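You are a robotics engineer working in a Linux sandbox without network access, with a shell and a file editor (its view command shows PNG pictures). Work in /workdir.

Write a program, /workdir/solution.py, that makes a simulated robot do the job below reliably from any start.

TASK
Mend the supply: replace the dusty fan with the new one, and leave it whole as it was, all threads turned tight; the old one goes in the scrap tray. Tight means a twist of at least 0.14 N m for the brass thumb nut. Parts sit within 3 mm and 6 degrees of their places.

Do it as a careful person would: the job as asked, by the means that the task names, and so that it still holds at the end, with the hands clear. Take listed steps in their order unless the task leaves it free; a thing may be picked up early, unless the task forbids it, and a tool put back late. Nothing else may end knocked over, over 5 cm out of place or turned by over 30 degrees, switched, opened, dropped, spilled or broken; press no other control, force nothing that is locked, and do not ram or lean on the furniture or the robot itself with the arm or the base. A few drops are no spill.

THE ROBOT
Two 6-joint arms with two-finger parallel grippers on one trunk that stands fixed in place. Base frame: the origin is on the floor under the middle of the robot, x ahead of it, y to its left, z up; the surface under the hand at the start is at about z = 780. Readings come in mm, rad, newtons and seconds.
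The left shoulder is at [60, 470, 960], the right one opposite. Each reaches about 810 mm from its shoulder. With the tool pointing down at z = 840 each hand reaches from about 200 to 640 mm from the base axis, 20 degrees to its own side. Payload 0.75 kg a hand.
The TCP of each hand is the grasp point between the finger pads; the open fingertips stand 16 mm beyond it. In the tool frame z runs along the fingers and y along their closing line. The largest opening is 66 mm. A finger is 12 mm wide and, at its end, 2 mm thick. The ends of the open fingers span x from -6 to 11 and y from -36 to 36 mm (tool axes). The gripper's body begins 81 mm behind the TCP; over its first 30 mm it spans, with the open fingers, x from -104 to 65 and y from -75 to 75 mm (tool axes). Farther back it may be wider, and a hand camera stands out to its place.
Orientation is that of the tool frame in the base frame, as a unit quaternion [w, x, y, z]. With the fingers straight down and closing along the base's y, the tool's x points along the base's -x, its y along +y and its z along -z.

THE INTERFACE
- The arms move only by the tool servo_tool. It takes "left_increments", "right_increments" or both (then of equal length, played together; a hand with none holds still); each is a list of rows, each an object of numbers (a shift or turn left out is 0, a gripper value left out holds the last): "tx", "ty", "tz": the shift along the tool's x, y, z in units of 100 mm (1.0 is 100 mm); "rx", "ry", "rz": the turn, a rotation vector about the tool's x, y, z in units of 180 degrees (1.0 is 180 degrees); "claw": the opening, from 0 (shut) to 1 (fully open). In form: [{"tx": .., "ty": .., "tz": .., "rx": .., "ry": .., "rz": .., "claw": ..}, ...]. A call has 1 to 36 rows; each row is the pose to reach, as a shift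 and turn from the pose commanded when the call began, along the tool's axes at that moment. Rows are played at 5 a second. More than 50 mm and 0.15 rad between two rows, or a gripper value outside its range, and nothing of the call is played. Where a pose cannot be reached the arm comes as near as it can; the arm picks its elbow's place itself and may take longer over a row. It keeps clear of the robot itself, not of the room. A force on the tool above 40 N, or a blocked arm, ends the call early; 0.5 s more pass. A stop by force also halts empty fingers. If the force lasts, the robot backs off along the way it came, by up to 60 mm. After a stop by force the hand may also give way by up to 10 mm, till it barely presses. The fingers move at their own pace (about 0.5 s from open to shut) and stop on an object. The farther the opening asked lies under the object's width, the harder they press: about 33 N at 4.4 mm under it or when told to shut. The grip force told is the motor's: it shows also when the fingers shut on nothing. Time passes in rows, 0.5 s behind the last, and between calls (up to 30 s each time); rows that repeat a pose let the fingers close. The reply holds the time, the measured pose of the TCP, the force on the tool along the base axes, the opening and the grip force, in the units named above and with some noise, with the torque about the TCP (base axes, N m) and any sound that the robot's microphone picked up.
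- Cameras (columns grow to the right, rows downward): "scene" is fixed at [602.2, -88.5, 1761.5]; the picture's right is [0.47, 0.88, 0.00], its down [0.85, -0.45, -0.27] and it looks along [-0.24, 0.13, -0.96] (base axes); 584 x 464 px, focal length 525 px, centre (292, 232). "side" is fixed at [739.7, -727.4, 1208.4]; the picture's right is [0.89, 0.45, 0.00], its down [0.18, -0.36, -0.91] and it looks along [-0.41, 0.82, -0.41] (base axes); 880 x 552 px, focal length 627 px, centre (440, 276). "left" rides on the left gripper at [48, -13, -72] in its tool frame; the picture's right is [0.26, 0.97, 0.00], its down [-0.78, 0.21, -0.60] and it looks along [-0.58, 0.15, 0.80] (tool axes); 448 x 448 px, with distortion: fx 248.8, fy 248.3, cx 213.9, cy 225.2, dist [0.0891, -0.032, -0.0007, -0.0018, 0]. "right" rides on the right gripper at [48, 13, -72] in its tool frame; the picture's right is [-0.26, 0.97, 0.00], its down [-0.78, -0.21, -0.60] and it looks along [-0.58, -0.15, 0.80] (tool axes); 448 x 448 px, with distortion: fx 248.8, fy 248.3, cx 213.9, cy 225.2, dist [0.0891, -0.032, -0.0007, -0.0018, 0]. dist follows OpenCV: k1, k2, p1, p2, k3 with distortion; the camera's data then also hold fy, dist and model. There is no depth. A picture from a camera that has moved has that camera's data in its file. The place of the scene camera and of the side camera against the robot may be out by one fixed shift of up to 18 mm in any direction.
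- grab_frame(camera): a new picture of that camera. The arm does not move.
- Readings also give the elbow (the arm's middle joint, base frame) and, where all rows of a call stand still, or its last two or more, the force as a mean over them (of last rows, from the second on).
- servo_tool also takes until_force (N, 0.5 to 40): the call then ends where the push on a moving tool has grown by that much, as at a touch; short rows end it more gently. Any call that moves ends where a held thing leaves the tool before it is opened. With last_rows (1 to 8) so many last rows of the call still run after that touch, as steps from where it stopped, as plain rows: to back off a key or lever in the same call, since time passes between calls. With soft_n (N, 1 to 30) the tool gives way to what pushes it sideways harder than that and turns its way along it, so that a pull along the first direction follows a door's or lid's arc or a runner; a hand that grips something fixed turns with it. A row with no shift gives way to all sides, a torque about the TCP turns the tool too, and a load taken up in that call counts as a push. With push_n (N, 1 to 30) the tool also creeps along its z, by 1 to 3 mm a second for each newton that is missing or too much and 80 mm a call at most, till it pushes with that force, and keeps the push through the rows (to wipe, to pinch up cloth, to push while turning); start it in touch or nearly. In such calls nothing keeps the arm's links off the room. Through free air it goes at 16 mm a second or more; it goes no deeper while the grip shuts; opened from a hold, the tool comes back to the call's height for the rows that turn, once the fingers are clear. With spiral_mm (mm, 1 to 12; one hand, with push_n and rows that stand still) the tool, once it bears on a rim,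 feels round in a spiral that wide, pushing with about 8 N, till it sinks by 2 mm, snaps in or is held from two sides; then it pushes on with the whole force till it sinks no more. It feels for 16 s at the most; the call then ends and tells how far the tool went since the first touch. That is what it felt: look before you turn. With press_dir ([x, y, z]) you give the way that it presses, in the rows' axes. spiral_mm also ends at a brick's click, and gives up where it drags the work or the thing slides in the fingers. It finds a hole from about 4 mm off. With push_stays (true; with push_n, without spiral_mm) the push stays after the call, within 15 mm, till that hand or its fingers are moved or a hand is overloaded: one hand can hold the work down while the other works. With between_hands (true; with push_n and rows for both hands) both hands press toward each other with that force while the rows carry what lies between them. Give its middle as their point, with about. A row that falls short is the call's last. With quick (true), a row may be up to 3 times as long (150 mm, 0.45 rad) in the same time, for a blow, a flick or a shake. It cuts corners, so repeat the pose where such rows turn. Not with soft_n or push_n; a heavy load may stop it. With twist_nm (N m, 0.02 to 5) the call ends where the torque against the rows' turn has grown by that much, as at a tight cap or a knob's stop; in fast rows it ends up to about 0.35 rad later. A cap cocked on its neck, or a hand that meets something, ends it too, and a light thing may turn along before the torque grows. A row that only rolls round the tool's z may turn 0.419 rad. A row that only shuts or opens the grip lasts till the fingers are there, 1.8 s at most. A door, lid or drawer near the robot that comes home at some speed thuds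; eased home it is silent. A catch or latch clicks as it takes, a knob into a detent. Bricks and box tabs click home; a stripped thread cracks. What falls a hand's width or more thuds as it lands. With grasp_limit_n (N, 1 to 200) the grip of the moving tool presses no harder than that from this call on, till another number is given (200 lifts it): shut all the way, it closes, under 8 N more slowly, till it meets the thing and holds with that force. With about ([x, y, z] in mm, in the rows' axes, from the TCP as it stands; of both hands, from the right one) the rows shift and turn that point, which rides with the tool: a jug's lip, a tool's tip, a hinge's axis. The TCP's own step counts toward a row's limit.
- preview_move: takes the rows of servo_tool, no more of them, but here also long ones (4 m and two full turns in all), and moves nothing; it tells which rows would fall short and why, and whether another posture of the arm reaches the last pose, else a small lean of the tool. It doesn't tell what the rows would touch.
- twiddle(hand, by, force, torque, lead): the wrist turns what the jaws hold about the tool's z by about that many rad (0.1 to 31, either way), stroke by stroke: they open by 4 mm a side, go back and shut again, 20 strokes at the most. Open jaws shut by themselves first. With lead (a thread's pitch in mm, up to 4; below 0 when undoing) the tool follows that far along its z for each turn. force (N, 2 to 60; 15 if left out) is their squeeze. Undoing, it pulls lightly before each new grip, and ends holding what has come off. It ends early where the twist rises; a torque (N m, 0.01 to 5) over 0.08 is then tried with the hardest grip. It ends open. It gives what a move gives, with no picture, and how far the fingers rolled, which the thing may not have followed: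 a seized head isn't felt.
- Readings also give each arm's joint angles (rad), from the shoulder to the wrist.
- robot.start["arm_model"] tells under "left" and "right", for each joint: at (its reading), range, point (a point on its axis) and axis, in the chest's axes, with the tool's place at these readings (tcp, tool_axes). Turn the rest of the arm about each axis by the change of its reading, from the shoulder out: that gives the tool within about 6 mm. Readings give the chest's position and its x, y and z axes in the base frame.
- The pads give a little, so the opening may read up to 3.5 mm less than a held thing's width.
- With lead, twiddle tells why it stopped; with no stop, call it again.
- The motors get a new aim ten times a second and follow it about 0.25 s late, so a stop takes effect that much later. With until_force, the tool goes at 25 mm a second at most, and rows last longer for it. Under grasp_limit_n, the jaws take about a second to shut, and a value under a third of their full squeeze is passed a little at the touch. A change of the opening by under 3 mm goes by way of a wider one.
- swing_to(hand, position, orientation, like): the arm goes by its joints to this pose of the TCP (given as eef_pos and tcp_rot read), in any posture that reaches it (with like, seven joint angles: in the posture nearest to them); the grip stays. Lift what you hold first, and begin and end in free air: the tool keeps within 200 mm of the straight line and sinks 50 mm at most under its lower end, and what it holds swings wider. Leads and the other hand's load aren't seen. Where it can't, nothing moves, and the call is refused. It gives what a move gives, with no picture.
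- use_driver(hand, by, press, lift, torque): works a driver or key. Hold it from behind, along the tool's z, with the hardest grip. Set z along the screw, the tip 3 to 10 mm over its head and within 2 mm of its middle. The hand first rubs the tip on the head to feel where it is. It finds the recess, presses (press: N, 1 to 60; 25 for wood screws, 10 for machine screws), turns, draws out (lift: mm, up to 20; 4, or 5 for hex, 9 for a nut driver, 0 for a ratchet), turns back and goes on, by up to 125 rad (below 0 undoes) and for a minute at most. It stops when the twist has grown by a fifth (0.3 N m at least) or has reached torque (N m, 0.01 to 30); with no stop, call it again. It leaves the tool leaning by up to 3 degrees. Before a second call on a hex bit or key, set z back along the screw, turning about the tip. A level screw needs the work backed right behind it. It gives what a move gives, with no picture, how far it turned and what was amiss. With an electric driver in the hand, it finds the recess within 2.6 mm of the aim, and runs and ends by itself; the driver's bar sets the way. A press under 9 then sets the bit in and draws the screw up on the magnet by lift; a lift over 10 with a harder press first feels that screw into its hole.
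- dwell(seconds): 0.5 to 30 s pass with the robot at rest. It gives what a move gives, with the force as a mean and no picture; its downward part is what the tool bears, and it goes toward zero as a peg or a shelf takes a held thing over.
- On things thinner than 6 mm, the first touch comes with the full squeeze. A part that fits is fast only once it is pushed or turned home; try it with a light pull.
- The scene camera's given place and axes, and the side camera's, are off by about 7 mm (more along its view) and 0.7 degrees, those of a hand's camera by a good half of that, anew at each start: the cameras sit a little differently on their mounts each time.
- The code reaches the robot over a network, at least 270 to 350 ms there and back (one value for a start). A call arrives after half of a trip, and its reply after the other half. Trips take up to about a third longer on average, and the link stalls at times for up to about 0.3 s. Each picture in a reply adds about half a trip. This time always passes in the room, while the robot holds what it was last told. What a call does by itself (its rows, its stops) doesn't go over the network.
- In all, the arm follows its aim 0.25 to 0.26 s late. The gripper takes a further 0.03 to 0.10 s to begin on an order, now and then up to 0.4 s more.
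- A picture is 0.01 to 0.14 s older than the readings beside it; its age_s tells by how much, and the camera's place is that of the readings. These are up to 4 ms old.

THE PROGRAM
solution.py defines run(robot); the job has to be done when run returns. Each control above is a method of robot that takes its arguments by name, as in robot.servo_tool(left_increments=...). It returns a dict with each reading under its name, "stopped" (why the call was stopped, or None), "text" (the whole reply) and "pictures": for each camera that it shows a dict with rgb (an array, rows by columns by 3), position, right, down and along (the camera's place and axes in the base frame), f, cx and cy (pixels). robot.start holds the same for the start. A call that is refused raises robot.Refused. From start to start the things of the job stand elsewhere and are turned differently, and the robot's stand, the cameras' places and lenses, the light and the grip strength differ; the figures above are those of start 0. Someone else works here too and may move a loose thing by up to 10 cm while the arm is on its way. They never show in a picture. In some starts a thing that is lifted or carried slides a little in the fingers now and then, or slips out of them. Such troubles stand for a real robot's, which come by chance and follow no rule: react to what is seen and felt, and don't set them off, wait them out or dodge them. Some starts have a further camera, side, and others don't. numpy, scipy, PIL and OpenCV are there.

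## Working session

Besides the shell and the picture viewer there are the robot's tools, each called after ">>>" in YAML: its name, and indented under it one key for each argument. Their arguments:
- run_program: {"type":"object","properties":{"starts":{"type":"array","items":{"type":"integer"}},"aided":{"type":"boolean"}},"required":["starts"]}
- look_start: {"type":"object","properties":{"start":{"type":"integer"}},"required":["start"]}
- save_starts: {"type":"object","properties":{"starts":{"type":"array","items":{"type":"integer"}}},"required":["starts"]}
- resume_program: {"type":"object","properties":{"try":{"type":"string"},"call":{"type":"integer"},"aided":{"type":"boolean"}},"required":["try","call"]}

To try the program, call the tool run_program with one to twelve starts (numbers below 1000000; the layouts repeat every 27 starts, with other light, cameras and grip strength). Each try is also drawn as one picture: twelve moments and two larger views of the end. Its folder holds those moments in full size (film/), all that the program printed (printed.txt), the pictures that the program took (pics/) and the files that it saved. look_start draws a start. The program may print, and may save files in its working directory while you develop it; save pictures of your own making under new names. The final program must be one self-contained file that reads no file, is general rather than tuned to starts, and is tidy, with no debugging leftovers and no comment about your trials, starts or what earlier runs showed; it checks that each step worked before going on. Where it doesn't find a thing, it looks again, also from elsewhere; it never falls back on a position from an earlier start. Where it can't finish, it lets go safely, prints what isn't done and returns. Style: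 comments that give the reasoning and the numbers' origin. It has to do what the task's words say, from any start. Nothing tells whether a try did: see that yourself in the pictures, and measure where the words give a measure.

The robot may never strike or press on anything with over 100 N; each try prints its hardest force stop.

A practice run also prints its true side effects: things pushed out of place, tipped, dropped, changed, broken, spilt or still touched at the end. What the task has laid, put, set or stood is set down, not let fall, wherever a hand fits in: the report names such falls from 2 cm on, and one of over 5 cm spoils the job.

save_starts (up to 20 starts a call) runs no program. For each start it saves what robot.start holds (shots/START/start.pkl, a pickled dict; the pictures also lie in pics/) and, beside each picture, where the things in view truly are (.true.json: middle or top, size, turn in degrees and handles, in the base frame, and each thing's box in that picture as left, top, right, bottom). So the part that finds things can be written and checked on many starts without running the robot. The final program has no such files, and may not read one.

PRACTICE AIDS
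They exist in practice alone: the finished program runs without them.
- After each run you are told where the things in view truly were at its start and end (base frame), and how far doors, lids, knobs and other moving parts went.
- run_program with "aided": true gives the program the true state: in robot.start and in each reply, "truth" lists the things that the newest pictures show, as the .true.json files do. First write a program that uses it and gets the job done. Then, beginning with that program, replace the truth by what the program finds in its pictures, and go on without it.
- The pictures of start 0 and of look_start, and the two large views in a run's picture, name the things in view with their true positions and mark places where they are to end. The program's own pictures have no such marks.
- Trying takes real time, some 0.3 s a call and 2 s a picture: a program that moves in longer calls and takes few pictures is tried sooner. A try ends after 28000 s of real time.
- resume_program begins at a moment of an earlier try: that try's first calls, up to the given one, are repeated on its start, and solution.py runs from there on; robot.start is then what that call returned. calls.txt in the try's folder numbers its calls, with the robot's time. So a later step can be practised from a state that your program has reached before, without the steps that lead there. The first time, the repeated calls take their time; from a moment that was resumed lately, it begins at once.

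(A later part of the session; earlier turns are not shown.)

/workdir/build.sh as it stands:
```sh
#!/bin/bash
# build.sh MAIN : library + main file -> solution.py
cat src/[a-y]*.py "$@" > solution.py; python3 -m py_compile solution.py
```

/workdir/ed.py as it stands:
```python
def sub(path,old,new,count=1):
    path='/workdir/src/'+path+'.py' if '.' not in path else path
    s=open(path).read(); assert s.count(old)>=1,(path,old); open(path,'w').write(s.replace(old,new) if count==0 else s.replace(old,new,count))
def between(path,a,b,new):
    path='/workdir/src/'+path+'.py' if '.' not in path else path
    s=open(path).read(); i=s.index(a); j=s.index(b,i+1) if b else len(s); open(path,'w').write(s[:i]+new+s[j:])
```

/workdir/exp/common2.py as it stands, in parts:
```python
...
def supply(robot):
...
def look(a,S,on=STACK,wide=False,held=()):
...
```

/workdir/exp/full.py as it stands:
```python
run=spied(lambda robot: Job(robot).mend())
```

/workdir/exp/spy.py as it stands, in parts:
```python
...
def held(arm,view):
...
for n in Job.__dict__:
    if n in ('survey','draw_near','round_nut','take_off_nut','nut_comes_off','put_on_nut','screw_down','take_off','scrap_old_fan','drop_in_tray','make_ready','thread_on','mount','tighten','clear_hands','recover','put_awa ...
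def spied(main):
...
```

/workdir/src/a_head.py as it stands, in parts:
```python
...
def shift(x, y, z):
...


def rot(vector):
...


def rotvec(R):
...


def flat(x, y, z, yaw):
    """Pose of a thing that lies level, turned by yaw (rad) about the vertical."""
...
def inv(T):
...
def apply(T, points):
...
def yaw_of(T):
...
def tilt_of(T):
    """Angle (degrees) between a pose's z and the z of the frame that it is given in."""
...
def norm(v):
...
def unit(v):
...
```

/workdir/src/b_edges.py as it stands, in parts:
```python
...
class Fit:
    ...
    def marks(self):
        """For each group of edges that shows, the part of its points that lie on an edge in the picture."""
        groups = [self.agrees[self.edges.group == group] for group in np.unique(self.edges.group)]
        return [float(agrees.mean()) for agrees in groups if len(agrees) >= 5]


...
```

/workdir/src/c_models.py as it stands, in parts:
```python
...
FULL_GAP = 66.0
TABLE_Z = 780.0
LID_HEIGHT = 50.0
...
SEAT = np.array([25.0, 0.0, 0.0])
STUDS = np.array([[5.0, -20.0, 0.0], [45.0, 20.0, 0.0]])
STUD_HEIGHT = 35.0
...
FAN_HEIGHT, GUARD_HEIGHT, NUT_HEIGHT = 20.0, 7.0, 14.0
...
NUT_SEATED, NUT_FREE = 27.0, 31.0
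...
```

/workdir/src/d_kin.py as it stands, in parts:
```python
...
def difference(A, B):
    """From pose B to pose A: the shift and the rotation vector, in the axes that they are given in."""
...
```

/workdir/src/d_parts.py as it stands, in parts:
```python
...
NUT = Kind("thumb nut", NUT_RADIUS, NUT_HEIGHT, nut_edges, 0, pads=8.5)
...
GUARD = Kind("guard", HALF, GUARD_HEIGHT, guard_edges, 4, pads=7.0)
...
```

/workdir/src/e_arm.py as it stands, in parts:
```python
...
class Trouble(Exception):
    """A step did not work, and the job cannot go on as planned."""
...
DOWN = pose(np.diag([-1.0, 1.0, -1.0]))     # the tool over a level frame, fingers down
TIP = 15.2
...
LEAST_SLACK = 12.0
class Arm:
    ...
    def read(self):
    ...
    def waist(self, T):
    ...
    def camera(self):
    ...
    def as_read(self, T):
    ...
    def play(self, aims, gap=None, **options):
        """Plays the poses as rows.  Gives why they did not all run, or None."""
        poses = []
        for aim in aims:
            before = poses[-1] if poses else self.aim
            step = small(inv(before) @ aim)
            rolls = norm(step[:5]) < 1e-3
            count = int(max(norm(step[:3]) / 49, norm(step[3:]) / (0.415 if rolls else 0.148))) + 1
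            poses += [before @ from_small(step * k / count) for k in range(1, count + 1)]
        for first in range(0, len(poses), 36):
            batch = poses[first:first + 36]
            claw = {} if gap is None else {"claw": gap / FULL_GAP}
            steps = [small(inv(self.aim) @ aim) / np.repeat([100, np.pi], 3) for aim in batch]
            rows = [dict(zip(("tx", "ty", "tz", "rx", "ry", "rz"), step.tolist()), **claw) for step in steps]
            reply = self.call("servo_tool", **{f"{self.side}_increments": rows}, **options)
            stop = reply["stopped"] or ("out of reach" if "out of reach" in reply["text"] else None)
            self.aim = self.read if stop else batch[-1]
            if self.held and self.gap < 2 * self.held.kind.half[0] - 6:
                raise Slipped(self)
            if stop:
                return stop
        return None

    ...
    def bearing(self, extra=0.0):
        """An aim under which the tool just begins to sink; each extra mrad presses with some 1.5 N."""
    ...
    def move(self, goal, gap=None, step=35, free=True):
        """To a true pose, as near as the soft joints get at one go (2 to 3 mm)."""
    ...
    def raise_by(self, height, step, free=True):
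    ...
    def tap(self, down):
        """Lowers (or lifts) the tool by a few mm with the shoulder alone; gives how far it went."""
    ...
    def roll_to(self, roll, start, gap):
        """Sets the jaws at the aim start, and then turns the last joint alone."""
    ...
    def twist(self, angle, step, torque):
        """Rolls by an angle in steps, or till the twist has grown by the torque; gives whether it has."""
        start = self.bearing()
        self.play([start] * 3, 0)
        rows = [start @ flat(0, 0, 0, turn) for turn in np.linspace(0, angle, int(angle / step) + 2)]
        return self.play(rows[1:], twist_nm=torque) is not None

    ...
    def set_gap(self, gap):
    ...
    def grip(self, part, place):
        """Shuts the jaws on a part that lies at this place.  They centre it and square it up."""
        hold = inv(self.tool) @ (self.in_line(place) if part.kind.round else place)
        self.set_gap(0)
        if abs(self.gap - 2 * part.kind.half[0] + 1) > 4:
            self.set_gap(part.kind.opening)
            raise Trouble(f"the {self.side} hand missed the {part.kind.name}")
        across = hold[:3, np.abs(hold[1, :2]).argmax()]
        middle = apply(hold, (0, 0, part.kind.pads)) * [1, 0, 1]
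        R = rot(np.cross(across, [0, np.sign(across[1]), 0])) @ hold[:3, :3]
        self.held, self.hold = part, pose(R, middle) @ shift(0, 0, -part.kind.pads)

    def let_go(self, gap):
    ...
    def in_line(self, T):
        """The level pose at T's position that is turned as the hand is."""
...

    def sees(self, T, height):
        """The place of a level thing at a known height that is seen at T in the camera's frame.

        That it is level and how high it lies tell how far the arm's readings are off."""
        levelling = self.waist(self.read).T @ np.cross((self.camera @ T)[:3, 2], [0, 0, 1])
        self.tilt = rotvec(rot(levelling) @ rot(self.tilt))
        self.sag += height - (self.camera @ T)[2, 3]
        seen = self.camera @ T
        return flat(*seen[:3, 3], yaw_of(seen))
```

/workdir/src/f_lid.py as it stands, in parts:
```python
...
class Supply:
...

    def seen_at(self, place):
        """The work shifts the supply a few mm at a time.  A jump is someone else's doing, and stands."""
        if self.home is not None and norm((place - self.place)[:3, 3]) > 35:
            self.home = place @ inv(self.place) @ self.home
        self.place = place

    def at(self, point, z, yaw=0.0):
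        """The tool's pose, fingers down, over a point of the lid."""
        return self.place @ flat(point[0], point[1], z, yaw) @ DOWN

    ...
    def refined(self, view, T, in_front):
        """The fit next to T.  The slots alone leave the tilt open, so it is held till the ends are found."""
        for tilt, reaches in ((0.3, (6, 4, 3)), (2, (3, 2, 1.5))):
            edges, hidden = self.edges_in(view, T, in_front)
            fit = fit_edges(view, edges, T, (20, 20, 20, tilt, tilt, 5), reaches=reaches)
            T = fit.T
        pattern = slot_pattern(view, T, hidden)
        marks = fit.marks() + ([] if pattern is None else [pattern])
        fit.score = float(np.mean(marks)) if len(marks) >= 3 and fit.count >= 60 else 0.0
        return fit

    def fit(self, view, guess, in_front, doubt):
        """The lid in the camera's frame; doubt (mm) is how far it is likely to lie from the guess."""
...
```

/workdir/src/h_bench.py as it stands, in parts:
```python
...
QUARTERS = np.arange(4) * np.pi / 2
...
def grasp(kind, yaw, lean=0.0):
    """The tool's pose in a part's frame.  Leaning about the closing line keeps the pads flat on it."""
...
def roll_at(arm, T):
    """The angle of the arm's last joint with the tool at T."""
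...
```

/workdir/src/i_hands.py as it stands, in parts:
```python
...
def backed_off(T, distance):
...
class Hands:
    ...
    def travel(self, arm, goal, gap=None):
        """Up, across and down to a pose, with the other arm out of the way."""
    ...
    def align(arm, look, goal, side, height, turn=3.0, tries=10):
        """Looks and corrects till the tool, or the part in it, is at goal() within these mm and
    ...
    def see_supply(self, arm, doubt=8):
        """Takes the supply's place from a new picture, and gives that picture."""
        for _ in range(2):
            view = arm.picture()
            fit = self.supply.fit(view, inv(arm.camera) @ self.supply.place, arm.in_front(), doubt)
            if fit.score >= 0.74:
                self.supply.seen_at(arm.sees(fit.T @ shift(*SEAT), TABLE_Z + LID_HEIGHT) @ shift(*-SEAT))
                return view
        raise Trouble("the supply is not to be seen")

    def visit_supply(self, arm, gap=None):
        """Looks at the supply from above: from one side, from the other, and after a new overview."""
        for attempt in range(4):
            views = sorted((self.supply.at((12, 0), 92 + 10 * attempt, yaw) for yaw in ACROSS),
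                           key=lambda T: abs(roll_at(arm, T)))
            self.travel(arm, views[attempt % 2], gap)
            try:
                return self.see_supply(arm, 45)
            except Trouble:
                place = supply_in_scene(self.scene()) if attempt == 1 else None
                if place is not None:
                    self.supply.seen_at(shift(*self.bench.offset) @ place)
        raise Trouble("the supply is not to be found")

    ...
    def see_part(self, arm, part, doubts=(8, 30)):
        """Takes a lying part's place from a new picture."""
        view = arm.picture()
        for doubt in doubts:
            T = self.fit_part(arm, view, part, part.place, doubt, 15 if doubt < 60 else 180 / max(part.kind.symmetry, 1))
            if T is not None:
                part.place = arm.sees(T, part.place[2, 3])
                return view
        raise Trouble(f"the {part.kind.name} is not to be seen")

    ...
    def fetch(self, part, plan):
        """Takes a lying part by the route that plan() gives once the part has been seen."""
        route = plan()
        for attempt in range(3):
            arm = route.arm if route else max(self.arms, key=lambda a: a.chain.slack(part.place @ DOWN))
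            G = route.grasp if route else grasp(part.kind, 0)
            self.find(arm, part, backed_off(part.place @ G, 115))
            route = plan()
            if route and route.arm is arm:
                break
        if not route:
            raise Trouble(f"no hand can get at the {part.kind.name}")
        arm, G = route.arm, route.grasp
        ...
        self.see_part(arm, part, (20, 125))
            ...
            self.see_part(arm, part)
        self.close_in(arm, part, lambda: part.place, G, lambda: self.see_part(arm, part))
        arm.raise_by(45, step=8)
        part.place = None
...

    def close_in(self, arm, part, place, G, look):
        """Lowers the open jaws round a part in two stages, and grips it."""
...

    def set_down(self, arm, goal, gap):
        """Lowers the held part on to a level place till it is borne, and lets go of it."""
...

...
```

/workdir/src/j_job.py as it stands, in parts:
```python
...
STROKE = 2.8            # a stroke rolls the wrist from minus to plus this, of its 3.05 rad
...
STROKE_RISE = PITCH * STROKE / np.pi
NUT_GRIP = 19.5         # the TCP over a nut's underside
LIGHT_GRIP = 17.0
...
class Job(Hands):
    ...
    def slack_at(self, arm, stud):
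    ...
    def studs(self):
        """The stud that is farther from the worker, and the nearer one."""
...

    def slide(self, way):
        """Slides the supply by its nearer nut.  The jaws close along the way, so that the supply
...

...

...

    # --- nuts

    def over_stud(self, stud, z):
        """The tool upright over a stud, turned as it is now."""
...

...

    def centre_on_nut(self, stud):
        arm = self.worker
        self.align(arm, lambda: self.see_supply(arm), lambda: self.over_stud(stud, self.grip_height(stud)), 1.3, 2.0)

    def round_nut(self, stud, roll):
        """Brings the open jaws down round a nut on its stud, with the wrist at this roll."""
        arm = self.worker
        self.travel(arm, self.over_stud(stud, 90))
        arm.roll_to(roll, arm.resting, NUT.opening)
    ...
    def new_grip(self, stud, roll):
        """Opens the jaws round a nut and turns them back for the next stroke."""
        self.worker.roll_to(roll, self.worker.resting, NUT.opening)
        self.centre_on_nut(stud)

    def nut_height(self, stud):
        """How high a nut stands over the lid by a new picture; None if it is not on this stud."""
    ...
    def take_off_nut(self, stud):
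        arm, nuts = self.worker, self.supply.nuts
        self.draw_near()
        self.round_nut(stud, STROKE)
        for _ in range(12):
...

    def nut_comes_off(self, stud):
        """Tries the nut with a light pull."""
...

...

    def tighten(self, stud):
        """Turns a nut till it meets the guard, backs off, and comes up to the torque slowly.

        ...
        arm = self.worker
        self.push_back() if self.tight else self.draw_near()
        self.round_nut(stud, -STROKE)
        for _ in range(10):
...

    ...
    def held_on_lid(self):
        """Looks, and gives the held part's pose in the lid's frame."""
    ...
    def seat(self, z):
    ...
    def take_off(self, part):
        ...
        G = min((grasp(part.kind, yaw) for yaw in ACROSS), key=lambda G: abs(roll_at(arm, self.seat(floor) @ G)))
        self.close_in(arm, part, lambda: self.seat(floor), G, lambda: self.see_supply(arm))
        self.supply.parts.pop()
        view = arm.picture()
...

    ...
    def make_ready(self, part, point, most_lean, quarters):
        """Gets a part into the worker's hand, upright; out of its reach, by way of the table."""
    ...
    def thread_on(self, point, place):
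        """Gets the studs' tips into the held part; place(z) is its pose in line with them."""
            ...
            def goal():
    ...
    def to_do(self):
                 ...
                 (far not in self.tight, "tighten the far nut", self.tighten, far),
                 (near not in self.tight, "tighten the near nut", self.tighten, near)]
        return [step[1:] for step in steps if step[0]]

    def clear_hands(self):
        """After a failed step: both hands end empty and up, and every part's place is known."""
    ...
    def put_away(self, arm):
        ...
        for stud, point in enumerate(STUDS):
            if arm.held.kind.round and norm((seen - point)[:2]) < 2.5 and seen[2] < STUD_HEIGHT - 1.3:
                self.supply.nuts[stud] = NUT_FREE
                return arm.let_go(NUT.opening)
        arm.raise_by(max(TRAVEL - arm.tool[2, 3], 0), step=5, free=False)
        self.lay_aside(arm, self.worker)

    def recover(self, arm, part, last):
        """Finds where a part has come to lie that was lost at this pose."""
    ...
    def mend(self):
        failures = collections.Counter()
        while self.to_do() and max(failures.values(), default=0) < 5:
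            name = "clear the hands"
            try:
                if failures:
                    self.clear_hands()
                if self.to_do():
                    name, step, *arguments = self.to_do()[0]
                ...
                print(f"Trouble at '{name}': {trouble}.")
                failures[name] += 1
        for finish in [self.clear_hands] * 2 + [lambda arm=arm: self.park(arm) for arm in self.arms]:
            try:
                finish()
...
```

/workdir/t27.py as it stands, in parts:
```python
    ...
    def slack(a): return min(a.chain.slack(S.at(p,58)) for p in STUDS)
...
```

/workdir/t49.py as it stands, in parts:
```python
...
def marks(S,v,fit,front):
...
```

```bash
cd /workdir && cat > e1.py <<'E'
from ed import *
# --- arm
between('e_arm','    def sees(self, T, height):',None,'''    def level_by(self, T):
        """Learns how far the hand leans from its readings, from a level thing at T in the camera's frame."""
        levelling = self.waist(self.read).T @ np.cross((self.camera @ T)[:3, 2], [0, 0, 1])
        self.tilt = rotvec(rot(levelling) @ rot(self.tilt))

    def gauge_by(self, T, height):
        """Learns how far the hand hangs under its readings, from a thing at T of known height."""
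        self.sag = np.clip(self.sag + height - (self.camera @ T)[2, 3], -12, 12)

    def sees(self, T, height):
        """The place of a level thing that is seen at T: where the line of sight meets its known height."""
        eye, seen = self.camera[:3, 3], self.camera @ T
        sight = seen[:3, 3] - eye
        return flat(*(eye + sight * (height - eye[2]) / sight[2]), yaw_of(seen))
''')
sub('e_arm','''            self.aim = self.read if stop else batch[-1]
''','''            self.aim = self.read if stop else batch[-1]
            if stop:    # the robot then takes the shoulder's sag into its own aim
                self.lead[:, 1] -= self.lead[:, 1].mean() + 0.003
''')
sub('e_arm','''        start = self.bearing()
        self.play([start] * 3, 0)
        rows = [start @ flat(0, 0, 0, turn) for turn in np.linspace(0, angle, int(angle / step) + 2)]
''','''        self.set_gap(0)
        start = self.bearing()
        self.play([start] * 2)
        rows = [start @ flat(0, 0, 0, turn) for turn in np.linspace(0, angle, int(angle / step) + 2)]
''')
sub('i_hands','''                self.supply.seen_at(arm.sees(fit.T @ shift(*SEAT), TABLE_Z + LID_HEIGHT) @ shift(*-SEAT))
''','''                seat = fit.T @ shift(*SEAT)
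                arm.level_by(seat)
                arm.gauge_by(seat, TABLE_Z + LID_HEIGHT)
                self.supply.seen_at(arm.sees(seat, TABLE_Z + LID_HEIGHT) @ shift(*-SEAT))
''')
sub('i_hands','''                part.place = arm.sees(T, part.place[2, 3])
''','''                # A nut is too small to show its tilt, and it shows its distance only from close by.
                if not part.kind.round:
                    arm.level_by(T)
                if not part.kind.round or norm(T[:3, 3]) < 140:
                    arm.gauge_by(T, part.place[2, 3])
                part.place = arm.sees(T, part.place[2, 3])
''')
# --- lid: two groups will do if the top part is one
sub('b_edges','''        groups = [self.agrees[self.edges.group == group] for group in np.unique(self.edges.group)]
        return [float(agrees.mean()) for agrees in groups if len(agrees) >= 5]
''','''        groups = {group: self.agrees[self.edges.group == group] for group in np.unique(self.edges.group)}
        return {group: float(agrees.mean()) for group, agrees in groups.items() if len(agrees) >= 5}
''')
sub('d_parts',"        marks = fit.marks()\n","        marks = list(fit.marks().values())\n")
sub('f_lid','''        marks = fit.marks() + ([] if pattern is None else [pattern])
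        fit.score = float(np.mean(marks)) if len(marks) >= 3 and fit.count >= 60 else 0.0
''','''        marks = dict(fit.marks(), **({} if pattern is None else {"pattern": pattern}))
        # The lid's lines are all alike, so it takes three kinds of them; the top part alone fixes a place.
        enough = len(marks) + ("top" in marks) >= 3 and fit.count >= 60
        fit.score = float(np.mean(list(marks.values()))) if enough else 0.0
''')
# --- job
sub('j_job','NUT_GRIP = 19.5 ','NUT_GRIP = 20.0 ')
sub('j_job','''        self.worker.roll_to(roll, self.worker.resting, NUT.opening)
        self.centre_on_nut(stud)
''','''        arm = self.worker
        if (inv(self.supply.place) @ arm.tool)[2, 3] - TIP < NUT_SEATED + 2.5:      # the tips would sweep the guard
            arm.let_go(NUT.opening)
            arm.tap(-4)
        arm.roll_to(roll, arm.resting, NUT.opening)
        self.centre_on_nut(stud)
''')
between('j_job','    def nut_comes_off(self, stud):','    def tighten(self, stud):','''    def comes_away(self):
        """Tries the held nut with a light pull.  If the supply comes along, it is set down again."""
        arm = self.worker
        start, height = arm.read, self.held_on_lid()[2, 3]
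        arm.raise_by(9, step=2.5, free=False)
        if self.held_on_lid()[2, 3] > height + 3.5:
            return True
        arm.tap(arm.read[2, 3] - start[2, 3])
        return False

    def nut_comes_off(self, stud):
        arm = self.worker
        nut = next(nut for nut in self.bench.nuts if nut.place is None)
        self.see_supply(arm)
        arm.grip(nut, self.supply.place @ shift(*STUDS[stud][:2], NUT_FREE))
        height = self.supply.nuts.pop(stud)
        if self.comes_away():
            return True
        self.supply.nuts[stud] = height
        arm.let_go(NUT.opening)
        return False

    def nut_has_caught(self):
        """A held nut's height shows to 1.5 mm, and one that rests on the stud's tip is 4 mm higher."""
        return self.held_on_lid()[2, 3] < NUT_FREE + 1.3 or not self.comes_away()

    def start_nut(self, stud):
        """Sets the held nut on a stud and gives it its first stroke."""
        arm = self.worker
        for _ in range(3):
            self.travel(arm, self.over_stud(stud, 90))
            arm.roll_to(-STROKE, arm.resting, None)
            self.thread_on(STUDS[stud], lambda z: arm.in_line(self.supply.at(STUDS[stud], z)))
            arm.roll_to(STROKE, arm.bearing(0.002), None)
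            if self.nut_has_caught():
                return
        raise Trouble("a nut does not catch on its thread")

    def put_on_nut(self, stud):
        """Starts a nut on its stud and runs it down till it is a stroke or less from the guard."""
        arm, nuts = self.worker, self.supply.nuts
        self.draw_near()
        nut = min((nut for nut in self.bench.nuts if nut.place is not None),
                  key=lambda nut: norm(nut.place[:3, 3] - self.supply.place[:3, 3]))
        self.make_ready(nut, STUDS[stud], 0, QUARTERS)
        self.visit_supply(arm)
        self.start_nut(stud)
        arm.held, nuts[stud] = None, NUT_FREE - STROKE_RISE
        self.new_grip(stud, -STROKE)
        if self.nut_height(stud) is None:
            del nuts[stud]
            return self.recover(arm, nut, self.supply.at(STUDS[stud], NUT_FREE))
        while nuts[stud] > NUT_SEATED + STROKE_RISE + 0.1:
            # With this lead the shoulder creeps down about as fast as the nut does.
            arm.roll_to(STROKE, arm.bearing(-0.011), LIGHT_GRIP)
            nuts[stud] -= STROKE_RISE
            self.new_grip(stud, -STROKE)

''')
between('j_job','    def slide(self, way):','    # --- nuts','''    def slide(self, goal):
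        """Slides the supply to a place.  The jaws take the fan and the guard across the supply's width,
        so that it can neither tip over its long side nor swivel."""
        arm = self.worker
        self.visit_supply(arm, FULL_GAP)

        def cost(G):
            ends = [place @ shift(*SEAT) @ G for place in (self.supply.place, goal)]
            short = LEAST_SLACK + 4 - min(arm.chain.slack(arm.as_read(T)) for T in ends)
            return 2 * max(short, 0) + tilt_of(G @ DOWN) + 100 * (max(abs(roll_at(arm, T)) for T in ends) > STROKE)
        G = min((shift(0, 0, FAN_HEIGHT - 5) @ grasp(GUARD, yaw, lean) for yaw in (0, np.pi) for lean in (0, 6, -6)), key=cost)
        self.travel(arm, backed_off(self.seat(0) @ G, 55))
        self.see_supply(arm, 20)
        self.close_in(arm, GUARD, lambda: self.seat(0) @ G, lambda: self.see_supply(arm))
        arm.set_gap(0)
        arm.move(goal @ inv(self.supply.place) @ arm.tool, step=3, free=False)
        self.supply.place = goal
        try:
            self.see_supply(arm, 20)
        finally:
            arm.let_go(FULL_GAP)
            arm.raise_by(40, step=8)

    def draw_near(self):
        """Brings the supply so near that the hand can stand upright over both nuts."""
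        for _ in range(3):
            far = self.studs()[0]
            short = LEAST_SLACK + 6 - self.slack_at(self.worker, far)
            if short > 0:
                way = (self.worker.chain.shoulder - apply(self.supply.place, STUDS[far])) * [1, 1, 0]
                self.slide(shift(*unit(way) * (short + 8)) @ self.supply.place)

    def out_of_place(self):
        """The supply may end 50 mm and 30 degrees from where it stood; this keeps a third in hand."""
        d = difference(self.supply.place, self.supply.home)
        return norm(d[:2]) > 35 or np.degrees(abs(d[5])) > 20

    def push_back(self):
        """Slides the supply back to within 12 mm of where it stood, which is easier to reach."""
        way = (self.supply.place - self.supply.home)[:3, 3]
        self.slide(shift(*unit(way) * min(norm(way), 12)) @ self.supply.home)
        if self.out_of_place():
            raise Trouble("the supply does not go back to its place")

''')
sub('j_job',"        self.push_back() if self.tight else self.draw_near()\n","        self.draw_near()\n")
sub('j_job','''                 (near not in self.tight, "tighten the near nut", self.tighten, near)]''','''                 (near not in self.tight, "tighten the near nut", self.tighten, near),
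                 (self.out_of_place(), "put the supply back in its place", self.push_back)]''')
sub('j_job','''        self.close_in(arm, part, lambda: self.seat(floor), G, lambda: self.see_supply(arm))
''','''        self.close_in(arm, part.kind, lambda: self.seat(floor) @ G, lambda: self.see_supply(arm))
        arm.grip(part, self.seat(floor))
''')
sub('j_job','''            if arm.held.kind.round and norm((seen - point)[:2]) < 2.5 and seen[2] < STUD_HEIGHT - 1.3:
                self.supply.nuts[stud] = NUT_FREE
                return arm.let_go(NUT.opening)
''','''            if arm.held.kind.round and norm(seen - point - (0, 0, NUT_FREE)) < 4 and self.nut_has_caught():
                self.supply.nuts[stud] = NUT_FREE
                return arm.let_go(NUT.opening)
''')
sub('i_hands','''        self.close_in(arm, part, lambda: part.place, G, lambda: self.see_part(arm, part))
''','''        self.close_in(arm, part.kind, lambda: part.place @ G, lambda: self.see_part(arm, part))
        arm.grip(part, part.place)
''')
between('i_hands','    def close_in(','    def set_down(','''    def close_in(self, arm, kind, goal, look):
        """Lowers the open jaws round a part, in two stages, till the tool is at goal()."""
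        arm.move(backed_off(goal(), 28), kind.opening, step=12)
        look()
        arm.move(backed_off(goal(), 4), step=7)
        self.align(arm, look, goal, 1.2 if kind.round else 1.8, 1.5)

''')
E
python3 e1.py && ./build.sh exp/spy.py exp/full.py && ./lint.sh; grep -n "marks()" *.py exp/*.py | head
```

```text
undefined attrs {'sum'}
undefined names {'refusal', 'np', 'itertools', 'Rotation', 'pickle', 'cv2', 'trouble', 'sys', 'traceback', 'collections'}
unused {'__getattr__'}
e1.py:51:sub('d_parts',"        marks = fit.marks()\n","        marks = list(fit.marks().values())\n")
e1.py:52:sub('f_lid','''        marks = fit.marks() + ([] if pattern is None else [pattern])
e1.py:54:''','''        marks = dict(fit.marks(), **({} if pattern is None else {"pattern": pattern}))
solution.py:553:        marks = list(fit.marks().values())
solution.py:995:        marks = dict(fit.marks(), **({} if pattern is None else {"pattern": pattern}))
t51.py:9:    fit=S.refined(v,d['T'],front); print(run,n,fit.marks(),d['off'],np.sqrt(np.diag(fit.spread))[:3])
t60.py:16:        print(run[9:],m[1],m[2],k.name,f'lid {F.score:.2f} part {best.score:.2f}',deg(small(inv(g)@best.T)).round(1),np.round(best.marks(),2))
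```

```bash
cd /workdir && cat > e2.py <<'E'
from ed import *
between('f_lid','    def seen_at(self, place):','    def at(self, point','')
sub('i_hands',"self.supply.seen_at(arm.sees(seat, TABLE_Z + LID_HEIGHT) @ shift(*-SEAT))","self.supply.place = arm.sees(seat, TABLE_Z + LID_HEIGHT) @ shift(*-SEAT)")
sub('i_hands',"self.supply.seen_at(shift(*self.bench.offset) @ place)","self.supply.place = shift(*self.bench.offset) @ place")
between('j_job','        G = min((shift(0, 0, FAN_HEIGHT - 5)','    def draw_near','''        grasps = [shift(0, 0, FAN_HEIGHT - 4) @ grasp(GUARD, yaw, lean) for yaw in (0, np.pi) for lean in (0, 6, -6)]
        G = min(grasps, key=cost)
        self.travel(arm, backed_off(self.seat(0) @ G, 55))
        self.see_supply(arm, 20)
        self.close_in(arm, GUARD, lambda: self.seat(0) @ G, lambda: self.see_supply(arm))
        arm.set_gap(0)
        # Aiming 2 mm high keeps the arm's weight off the supply.
        arm.move(shift(0, 0, 2) @ goal @ inv(self.supply.place) @ arm.tool, step=3, free=False)
        arm.tap(4)
        self.supply.place = goal
        arm.let_go(FULL_GAP)
        arm.raise_by(40, step=8)
        self.see_supply(arm, 20)

''')
between('j_job','    def nut_has_caught(self):','    def start_nut','''    def nut_has_caught(self, stud):
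        """A held nut's height shows to 1.5 mm, and one that rests on the stud's tip is 4 mm higher."""
        x, y, z = self.held_on_lid()[:3, 3] - STUDS[stud]
        return (z < NUT_FREE + 1.3 and np.hypot(x, y) < 2.5) or not self.comes_away()

''')
sub('j_job',"if self.nut_has_caught():","if self.nut_has_caught(stud):")
sub('j_job',"and self.nut_has_caught():","and self.nut_has_caught(stud):")
sub('j_job','''                if failures:
                    self.clear_hands()
''','''                if failed:
                    self.clear_hands()
                    if self.supply:
                        self.visit_supply(self.worker, FULL_GAP)
                    failed = False
''')
sub('j_job',"        failures = collections.Counter()\n","        failures, failed = collections.Counter(), False\n")
sub('j_job',"                failures[name] += 1\n","                failures[name] += 1\n                failed = True\n")
sub('exp/spy.py',"'slide','lift_off'","'slide','push_back','start_nut','comes_away','lift_off'")
E
python3 e2.py && ./build.sh exp/spy.py exp/full.py && ./lint.sh; cat t27.py | head -40
```

```text
undefined attrs {'sum'}
undefined names {'np', 'traceback', 'sys', 'itertools', 'cv2', 'collections', 'pickle', 'refusal', 'Rotation', 'trouble'}
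unused {'__getattr__'}
# offline: route planning on all layouts
from dev import *
import time,sys
ACROSS=QUARTERS[1::2]
ims=[]
for i in map(int,sys.argv[1:]) if sys.argv[1:] else range(27):
    s=start(i); t=truth(i); t0=time.time()
    P=lambda n,z: flat(*t[n][0][0][:2],z,np.radians(t[n][0][1]))
    if 'scrap tray' not in t or 'new fan' not in t: t=truth(i+27) if i<13 else t
    latest=dict(s); arms=[Arm(None,x,latest) for x in('left','right')]
    v=View(s['pictures']['scene'])
    b=Bench(P('power supply',830),P('scrap tray',780) if 'scrap tray' in t else tray_in_scene(v),P('new fan',780) if 'new fan' in t else new_fan_in_scene(v),bare_table(v)); S=b.supply
    free=(MAP_X<480)&(np.abs(MAP_Y)<300)&(MAP_X>MAP_X[b.bare>0].min()); b.bare=np.maximum(b.bare,free*np.minimum(MAP_X-MAP_X[b.bare>0].min(),MAP_Y+300))
    sc=supply_in_scene(v); b.offset[:2]=(S.place[:3,3]-sc[:3,3])[:2]
    def slack(a): return min(a.chain.slack(S.at(p,58)) for p in STUDS)
    w=max(arms,key=slack); out=[f'{i} {w.side} {slack(w):.0f}']
    if slack(w)<18:
        d=unit((w.chain.shoulder-S.place[:3,3])*[1,1,0])*min(26-slack(w),40); S.place=shift(*d)@S.place
    def say(tag,r): 
        out.append(f"{tag}:{'NONE' if r is None else r.arm.side[0]+str(round(np.degrees(np.arcsin(np.hypot(*r.grasp[:2,2])))))+'>'+str(r.goal[:2,3].round().astype(int).tolist())}")
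    def held(part): return [Route(w,grasp(part.kind,np.pi/2),None,0)]
    for k,(part,src) in enumerate([(b.nuts[0],S.place@shift(*STUDS[0][:2],31)),(b.nuts[1],S.place@shift(*STUDS[1][:2],31)),(b.guard,S.place@shift(25,0,20))]):
        S.nuts.pop(k,None)
        r=b.onto_table(part,src,held(part),w,QUARTERS if part.kind.round else ACROSS)
        say(part.kind.name[-3:],r)
        if r: part.place=r.goal
    S.parts=[]; src=S.place@shift(25,0,0); taker=max(arms,key=lambda a:a.chain.slack(b.tray.place@DOWN)); o=b.old_fan
    r=b.into_tray(held(o))
    if r: say('TRAY',r)
    else:
        r=b.onto_table(o,src,held(o),taker); say('old',r)
        for k in range(4):
            if not r: break
            o.place=r.goal
            r=b.into_tray(b.takes(o,o.place,arms,40))
            if r: say('TRAY',r); break
            r=b.onto_table(o,o.place,b.takes(o,o.place,arms,36),taker); say('old',r)
    o.place=None; S.parts=[]; n=b.new_fan
    for k in range(5):
        r=b.onto_supply(n,b.takes(n,n.place,[w],8,ACROSS),SEAT)
```

>>> run_program:
  starts: [72,73,74,75,76,77,78,79,80,82,84,86]
  aided: true

```text
start 72: the program ran to its end; ended at 983 s after 574 calls; force stops 0; side effects: none; picture: runs/014_start72/film.png
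truly, at the start (base frame, mm): power supply middle [377.0, -158.0, 822.0], turned -21.0 degrees; new fan middle [516.0, -30.0, 790.0], turned -113.0 degrees; fan guard middle [401.0, -167.0, 853.0], turned -21.0 degrees; brass thumb nut middle [375.0, -178.0, 864.0], turned -21.0 degrees; brass thumb nut middle [427.0, -156.0, 864.0], turned -21.0 degrees; dusty fan middle [401.0, -167.0, 840.0], turned -21.0 degrees; scrap top [393.0, -346.0, 784.0], turned -61.0 degrees; scrap tray middle [393.0, -346.0, 794.0], turned -61.0 degrees
truly, at the end (base frame, mm): power supply middle [375.0, -168.0, 822.0], turned -29.0 degrees; new fan middle [397.0, -180.0, 840.0], turned -29.0 degrees; fan guard middle [397.0, -180.0, 853.0], turned -29.0 degrees; brass thumb nut middle [424.0, -173.0, 864.0], turned 102.0 degrees; brass thumb nut middle [370.0, -188.0, 864.0], turned -169.0 degrees; dusty fan middle [391.0, -344.0, 794.0], turned -151.0 degrees; scrap top [393.0, -346.0, 784.0], turned -61.0 degrees; scrap tray middle [393.0, -346.0, 794.0], turned -61.0 degrees; black charger middle [440.0, 765.0, 794.0], turned -75.0 degrees; router power plug middle [722.0, 459.0, 813.0], turned -92.0 degrees
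truly, parts that move: test key slides from 0 (shut) to 2 (open) mm: -0 at the start, -0 to -0 on the way, -0 at the end
The supply is mended.

start 73: the program ran to its end; ended at 1101 s after 575 calls; force stops 0; side effects: none; picture: runs/014_start73/film.png
truly, at the start (base frame, mm): power supply middle [440.0, -107.0, 822.0], turned -56.0 degrees; new fan middle [477.0, 167.0, 790.0], turned -139.0 degrees; fan guard middle [454.0, -128.0, 853.0], turned -56.0 degrees; brass thumb nut middle [426.0, -122.0, 864.0], turned -56.0 degrees; brass thumb nut middle [481.0, -133.0, 864.0], turned -56.0 degrees; dusty fan middle [454.0, -128.0, 840.0], turned -56.0 degrees; scrap top [646.0, -79.0, 784.0], turned 49.0 degrees; scrap tray middle [646.0, -79.0, 794.0], turned 49.0 degrees
truly, at the end (base frame, mm): power supply middle [434.0, -114.0, 822.0], turned -64.0 degrees; new fan middle [446.0, -137.0, 840.0], turned -63.0 degrees; fan guard middle [446.0, -136.0, 853.0], turned -64.0 degrees; brass thumb nut middle [472.0, -146.0, 864.0], turned 52.0 degrees; brass thumb nut middle [419.0, -127.0, 864.0], turned 48.0 degrees; dusty fan middle [640.0, -86.0, 794.0], turned -41.0 degrees; scrap top [646.0, -79.0, 784.0], turned 49.0 degrees
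truly, parts that move: test key slides from 0 (shut) to 2 (open) mm: -0 at the start, -0 to -0 on the way, -0 at the end
Trouble at 'scrap the old fan': the dusty fan is not to be seen.
Trouble at 'scrap the old fan': the dusty fan is not to be seen.
Trouble at 'scrap the old fan': the dusty fan is not to be seen.
Trouble at 'scrap the old fan': the dusty fan is not to be seen.
The supply is mended.

start 74: the program ran to its end; ended at 932 s after 492 calls; force stops 0; side effects: none; picture: runs/014_start74/film.png
truly, at the start (base frame, mm): power supply middle [335.0, -3.0, 822.0], turned -122.0 degrees; new fan middle [505.0, -61.0, 790.0], turned -72.0 degrees; fan guard middle [322.0, -24.0, 853.0], turned -122.0 degrees; brass thumb nut middle [316.0, 4.0, 864.0], turned -122.0 degrees; brass thumb nut middle [328.0, -51.0, 864.0], turned -122.0 degrees; dusty fan middle [322.0, -24.0, 840.0], turned -122.0 degrees; scrap top [511.0, 58.0, 784.0], turned 177.0 degrees; scrap tray middle [511.0, 58.0, 794.0], turned 177.0 degrees
truly, at the end (base frame, mm): power supply middle [327.0, -8.0, 822.0], turned -119.0 degrees; new fan middle [314.0, -30.0, 840.0], turned -119.0 degrees; fan guard middle [315.0, -30.0, 853.0], turned -119.0 degrees; brass thumb nut middle [323.0, -57.0, 864.0], turned -118.0 degrees; brass thumb nut middle [307.0, -2.0, 864.0], turned -72.0 degrees; dusty fan middle [510.0, 59.0, 794.0], turned 177.0 degrees; scrap top [511.0, 58.0, 784.0], turned 177.0 degrees
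truly, parts that move: test key slides from 0 (shut) to 2 (open) mm: -0 at the start, -0 to -0 on the way, -0 at the end
The supply is mended.

start 75: the program ran to its end; ended at 944 s after 516 calls; force stops 0; side effects: none; picture: runs/014_start75/film.png
truly, at the start (base frame, mm): power supply middle [412.0, 66.0, 822.0], turned -138.0 degrees; new fan middle [502.0, 297.0, 790.0], turned -175.0 degrees; fan guard middle [394.0, 50.0, 853.0], turned -138.0 degrees; brass thumb nut middle [395.0, 78.0, 864.0], turned -138.0 degrees; brass thumb nut middle [392.0, 21.0, 864.0], turned -138.0 degrees; dusty fan middle [394.0, 50.0, 840.0], turned -138.0 degrees; scrap top [421.0, -167.0, 784.0], turned -77.0 degrees; scrap tray middle [421.0, -167.0, 794.0], turned -77.0 degrees
truly, at the end (base frame, mm): power supply middle [405.0, 69.0, 822.0], turned -143.0 degrees; new fan middle [385.0, 54.0, 840.0], turned -143.0 degrees; fan guard middle [385.0, 54.0, 853.0], turned -143.0 degrees; brass thumb nut middle [381.0, 26.0, 864.0], turned 76.0 degrees; brass thumb nut middle [389.0, 82.0, 864.0], turned 85.0 degrees; dusty fan middle [417.0, -169.0, 794.0], turned 103.0 degrees; scrap top [421.0, -167.0, 784.0], turned -77.0 degrees; scrap tray middle [421.0, -167.0, 794.0], turned -77.0 degrees
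The supply is mended.

start 76: the program ran to its end; ended at 1149 s after 623 calls; force stops 0; side effects: none; picture: runs/014_start76/film.png
truly, at the start (base frame, mm): power supply middle [344.0, -24.0, 822.0], turned -67.0 degrees; new fan middle [566.0, 144.0, 790.0], turned -153.0 degrees; fan guard middle [354.0, -47.0, 853.0], turned -67.0 degrees; brass thumb nut middle [328.0, -36.0, 864.0], turned -67.0 degrees; brass thumb nut middle [380.0, -58.0, 864.0], turned -67.0 degrees; dusty fan middle [354.0, -47.0, 840.0], turned -67.0 degrees; scrap top [497.0, -9.0, 784.0], turned -78.0 degrees; scrap tray middle [497.0, -9.0, 794.0], turned -78.0 degrees
truly, at the end (base frame, mm): power supply middle [339.0, -29.0, 822.0], turned -68.0 degrees; new fan middle [348.0, -53.0, 840.0], turned -68.0 degrees; fan guard middle [348.0, -53.0, 853.0], turned -68.0 degrees; brass thumb nut middle [323.0, -41.0, 864.0], turned 96.0 degrees; brass thumb nut middle [375.0, -63.0, 864.0], turned 70.0 degrees; dusty fan middle [493.0, -13.0, 794.0], turned -168.0 degrees; scrap top [497.0, -9.0, 784.0], turned -78.0 degrees
truly, parts that move: test key slides from 0 (shut) to 2 (open) mm: -0 at the start, -0 to -0 on the way, -0 at the end
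The supply is mended.

start 77: the program ran to its end; ended at 1067 s after 581 calls; force stops 0; side effects: none; picture: runs/014_start77/film.png
truly, at the start (base frame, mm): power supply middle [406.0, -12.0, 822.0], turned -156.0 degrees; new fan middle [374.0, 299.0, 790.0], turned 115.0 degrees; fan guard middle [383.0, -22.0, 853.0], turned -156.0 degrees; brass thumb nut middle [394.0, 4.0, 864.0], turned -156.0 degrees; brass thumb nut middle [373.0, -48.0, 864.0], turned -156.0 degrees; dusty fan middle [383.0, -22.0, 840.0], turned -156.0 degrees; scrap top [436.0, -190.0, 784.0], turned -123.0 degrees; scrap tray middle [436.0, -190.0, 794.0], turned -123.0 degrees
truly, at the end (base frame, mm): power supply middle [392.0, -4.0, 822.0], turned -155.0 degrees; new fan middle [369.0, -15.0, 840.0], turned -155.0 degrees; fan guard middle [369.0, -15.0, 853.0], turned -155.0 degrees; brass thumb nut middle [360.0, -41.0, 864.0], turned -28.0 degrees; brass thumb nut middle [379.0, 12.0, 864.0], turned 77.0 degrees; dusty fan middle [435.0, -194.0, 794.0], turned 57.0 degrees; scrap top [436.0, -190.0, 784.0], turned -123.0 degrees; scrap tray middle [436.0, -190.0, 794.0], turned -123.0 degrees
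truly, parts that move: test key slides from 0 (shut) to 2 (open) mm: -0 at the start, -0 to -0 on the way, -0 at the end; node 4 power button slides from 0 (shut) to 1 (open) mm: -0 at the start, -0 to -0 on the way, -0 at the end
Trouble at 'scrap the old fan': the place for the dusty fan is not free.
The supply is mended.

start 78: the program ran to its end; ended at 1144 s after 577 calls; force stops 0; side effects: none; picture: runs/014_start78/film.png
truly, at the start (base frame, mm): power supply middle [459.0, -188.0, 822.0], turned -110.0 degrees; new fan middle [563.0, 1.0, 790.0], turned -47.0 degrees; fan guard middle [451.0, -211.0, 853.0], turned -110.0 degrees; brass thumb nut middle [439.0, -186.0, 864.0], turned -110.0 degrees; brass thumb nut middle [463.0, -237.0, 864.0], turned -110.0 degrees; dusty fan middle [451.0, -211.0, 840.0], turned -110.0 degrees; scrap top [616.0, -222.0, 784.0], turned 77.0 degrees; scrap tray middle [616.0, -222.0, 794.0], turned 77.0 degrees
truly, at the end (base frame, mm): power supply middle [450.0, -191.0, 822.0], turned -111.0 degrees; new fan middle [441.0, -214.0, 840.0], turned -111.0 degrees; fan guard middle [440.0, -215.0, 853.0], turned -111.0 degrees; brass thumb nut middle [452.0, -240.0, 864.0], turned 104.0 degrees; brass thumb nut middle [429.0, -189.0, 864.0], turned -48.0 degrees; dusty fan middle [618.0, -221.0, 794.0], turned 77.0 degrees; scrap top [616.0, -222.0, 784.0], turned 77.0 degrees; scrap tray middle [616.0, -222.0, 794.0], turned 77.0 degrees
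truly, parts that move: test key slides from 0 (shut) to 2 (open) mm: -0 at the start, -0 to -0 on the way, -0 at the end
Trouble at 'mount the guard': the guard is not to be seen.
The supply is mended.

start 79: the program ran to its end; ended at 1001 s after 536 calls; force stops 0; side effects: none; picture: runs/014_start79/film.png
truly, at the start (base frame, mm): power supply middle [484.0, 90.0, 822.0], turned -149.0 degrees; new fan middle [622.0, 175.0, 790.0], turned -87.0 degrees; fan guard middle [463.0, 77.0, 853.0], turned -149.0 degrees; brass thumb nut middle [470.0, 105.0, 864.0], turned -149.0 degrees; brass thumb nut middle [456.0, 50.0, 864.0], turned -149.0 degrees; dusty fan middle [463.0, 77.0, 840.0], turned -149.0 degrees; scrap top [357.0, -90.0, 784.0], turned 76.0 degrees; scrap tray middle [357.0, -90.0, 794.0], turned 76.0 degrees
truly, at the end (base frame, mm): power supply middle [475.0, 95.0, 822.0], turned -156.0 degrees; new fan middle [452.0, 85.0, 840.0], turned -156.0 degrees; fan guard middle [452.0, 84.0, 853.0], turned -156.0 degrees; brass thumb nut middle [442.0, 58.0, 864.0], turned -28.0 degrees; brass thumb nut middle [463.0, 111.0, 864.0], turned 54.0 degrees; dusty fan middle [354.0, -99.0, 794.0], turned 76.0 degrees; scrap top [357.0, -90.0, 784.0], turned 76.0 degrees; scrap tray middle [357.0, -90.0, 794.0], turned 76.0 degrees
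truly, parts that move: node 4 power button slides from 0 (shut) to 1 (open) mm: -0 at the start, -0 to -0 on the way, -0 at the end
Trouble at 'put on the near nut': the thumb nut is not to be seen.
The supply is mended.

start 80: the program ran to its end; ended at 1024 s after 527 calls; force stops 0; side effects: none; picture: runs/014_start80/film.png
truly, at the start (base frame, mm): power supply middle [448.0, 96.0, 822.0], turned -106.0 degrees; new fan middle [463.0, 232.0, 790.0], turned 49.0 degrees; fan guard middle [441.0, 72.0, 853.0], turned -106.0 degrees; brass thumb nut middle [427.0, 97.0, 864.0], turned -106.0 degrees; brass thumb nut middle [454.0, 48.0, 864.0], turned -106.0 degrees; dusty fan middle [441.0, 72.0, 840.0], turned -106.0 degrees; scrap top [482.0, -126.0, 784.0], turned -120.0 degrees; scrap tray middle [482.0, -126.0, 794.0], turned -120.0 degrees
truly, at the end (base frame, mm): power supply middle [432.0, 100.0, 822.0], turned -116.0 degrees; new fan middle [422.0, 78.0, 840.0], turned -116.0 degrees; fan guard middle [422.0, 78.0, 853.0], turned -117.0 degrees; brass thumb nut middle [430.0, 51.0, 864.0], turned -17.0 degrees; brass thumb nut middle [412.0, 105.0, 864.0], turned 113.0 degrees; dusty fan middle [483.0, -128.0, 794.0], turned 60.0 degrees; scrap top [482.0, -126.0, 784.0], turned -120.0 degrees; scrap tray middle [482.0, -126.0, 794.0], turned -120.0 degrees
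truly, parts that move: test key slides from 0 (shut) to 2 (open) mm: -0 at the start, -0 to -0 on the way, -0 at the end
Trouble at 'scrap the old fan': the dusty fan is not to be seen.
The supply is mended.

start 82: the program ran to its end; ended at 1082 s after 634 calls; force stops 0; side effects: none; picture: runs/014_start82/film.png
truly, at the start (base frame, mm): power supply middle [464.0, -31.0, 822.0], turned -135.0 degrees; new fan middle [420.0, 131.0, 790.0], turned 144.0 degrees; fan guard middle [446.0, -49.0, 853.0], turned -135.0 degrees; brass thumb nut middle [446.0, -20.0, 864.0], turned -135.0 degrees; brass thumb nut middle [446.0, -77.0, 864.0], turned -135.0 degrees; dusty fan middle [446.0, -49.0, 840.0], turned -135.0 degrees; scrap top [370.0, -222.0, 784.0], turned -57.0 degrees; scrap tray middle [370.0, -222.0, 794.0], turned -57.0 degrees
truly, at the end (base frame, mm): power supply middle [439.0, -49.0, 822.0], turned -131.0 degrees; new fan middle [422.0, -68.0, 840.0], turned -131.0 degrees; fan guard middle [422.0, -68.0, 853.0], turned -131.0 degrees; brass thumb nut middle [425.0, -97.0, 864.0], turned -159.0 degrees; brass thumb nut middle [421.0, -40.0, 864.0], turned -176.0 degrees; dusty fan middle [366.0, -222.0, 794.0], turned 123.0 degrees; scrap top [370.0, -222.0, 784.0], turned -58.0 degrees; scrap tray middle [370.0, -222.0, 794.0], turned -58.0 degrees
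truly, parts that move: test key slides from 0 (shut) to 2 (open) mm: -0 at the start, -0 to -0 on the way, -0 at the end
Trouble at 'mount the new fan': the new fan is not to be seen.
The supply is mended.

start 84: the program ran to its end; ended at 1056 s after 577 calls; force stops 0; side effects: none; picture: runs/014_start84/film.png
truly, at the start (base frame, mm): power supply middle [493.0, 83.0, 822.0], turned -131.0 degrees; new fan middle [662.0, 143.0, 790.0], turned -126.0 degrees; fan guard middle [476.0, 64.0, 853.0], turned -131.0 degrees; brass thumb nut middle [475.0, 92.0, 864.0], turned -131.0 degrees; brass thumb nut middle [478.0, 36.0, 864.0], turned -131.0 degrees; dusty fan middle [476.0, 64.0, 840.0], turned -131.0 degrees; scrap top [549.0, -157.0, 784.0], turned -115.0 degrees; scrap tray middle [549.0, -157.0, 794.0], turned -115.0 degrees
truly, at the end (base frame, mm): power supply middle [482.0, 88.0, 822.0], turned -132.0 degrees; new fan middle [465.0, 70.0, 840.0], turned -132.0 degrees; fan guard middle [465.0, 70.0, 853.0], turned -132.0 degrees; brass thumb nut middle [467.0, 42.0, 864.0], turned -91.0 degrees; brass thumb nut middle [464.0, 98.0, 864.0], turned 88.0 degrees; dusty fan middle [541.0, -155.0, 794.0], turned 65.0 degrees; scrap top [549.0, -157.0, 784.0], turned -115.0 degrees; scrap tray middle [549.0, -157.0, 794.0], turned -115.0 degrees
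truly, parts that move: test key slides from 0 (shut) to 2 (open) mm: -0 at the start, -0 to -0 on the way, -0 at the end
The supply is mended.

start 86: the program ran to its end; ended at 1410 s after 814 calls; force stops 0; side effects: none; picture: runs/014_start86/film.png
truly, at the start (base frame, mm): power supply middle [460.0, -15.0, 822.0], turned -110.0 degrees; new fan middle [452.0, 153.0, 790.0], turned 128.0 degrees; fan guard middle [452.0, -39.0, 853.0], turned -110.0 degrees; brass thumb nut middle [440.0, -13.0, 864.0], turned -110.0 degrees; brass thumb nut middle [464.0, -64.0, 864.0], turned -110.0 degrees; dusty fan middle [452.0, -39.0, 840.0], turned -110.0 degrees; scrap top [488.0, -215.0, 784.0], turned -107.0 degrees; scrap tray middle [488.0, -215.0, 794.0], turned -107.0 degrees
truly, at the end (base frame, mm): power supply middle [445.0, -22.0, 822.0], turned -108.0 degrees; new fan middle [437.0, -46.0, 840.0], turned -108.0 degrees; fan guard middle [437.0, -46.0, 853.0], turned -108.0 degrees; brass thumb nut middle [450.0, -71.0, 864.0], turned 87.0 degrees; brass thumb nut middle [425.0, -20.0, 864.0], turned 22.0 degrees; dusty fan middle [489.0, -217.0, 794.0], turned 73.0 degrees; scrap top [488.0, -215.0, 784.0], turned -107.0 degrees; scrap tray middle [488.0, -215.0, 794.0], turned -107.0 degrees
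truly, parts that move: test key slides from 0 (shut) to 2 (open) mm: -0 at the start, -0 to -0 on the way, -0 at the end
Trouble at 'take off the guard': the guard slipped out of the right hand.
Trouble at 'put on the far nut': the right hand does not settle in its place.
The supply is mended.
```

```bash
cd /workdir
for s in 73 77 78 79 80 82 86; do echo == $s; grep -E "xx (see_part|set_down|align|move|tap)" runs/014_start$s/trace.txt | sed 's/  */ /g' | cut -c1-100; done
```

```text
== 73
 193 376.4 xx see_part the dusty fan is not to be seen
 199 390.4 xx see_part the dusty fan is not to be seen
 205 403.8 xx see_part the dusty fan is not to be seen
 219 431.5 xx see_part the dusty fan is not to be seen
 219 431.5 xx align the dusty fan is not to be seen
 225 445.8 xx see_part the dusty fan is not to be seen
 231 459.4 xx see_part the dusty fan is not to be seen
== 77
 187 354.5 xx set_down the place for the dusty fan is not free
== 78
 279 558.3 xx see_part the guard is not to be seen
== 79
 351 639.1 xx see_part the thumb nut is not to be seen
== 80
 199 398.0 xx see_part the dusty fan is not to be seen
 207 423.7 xx see_part the dusty fan is not to be seen
== 82
 208 396.4 xx see_part the new fan is not to be seen
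== 86
 160 320.6 xx move the guard slipped out of the right hand
 160 320.6 xx set_down the guard slipped out of the right hand
 610 1033.6 xx align the right hand does not settle in its place
```

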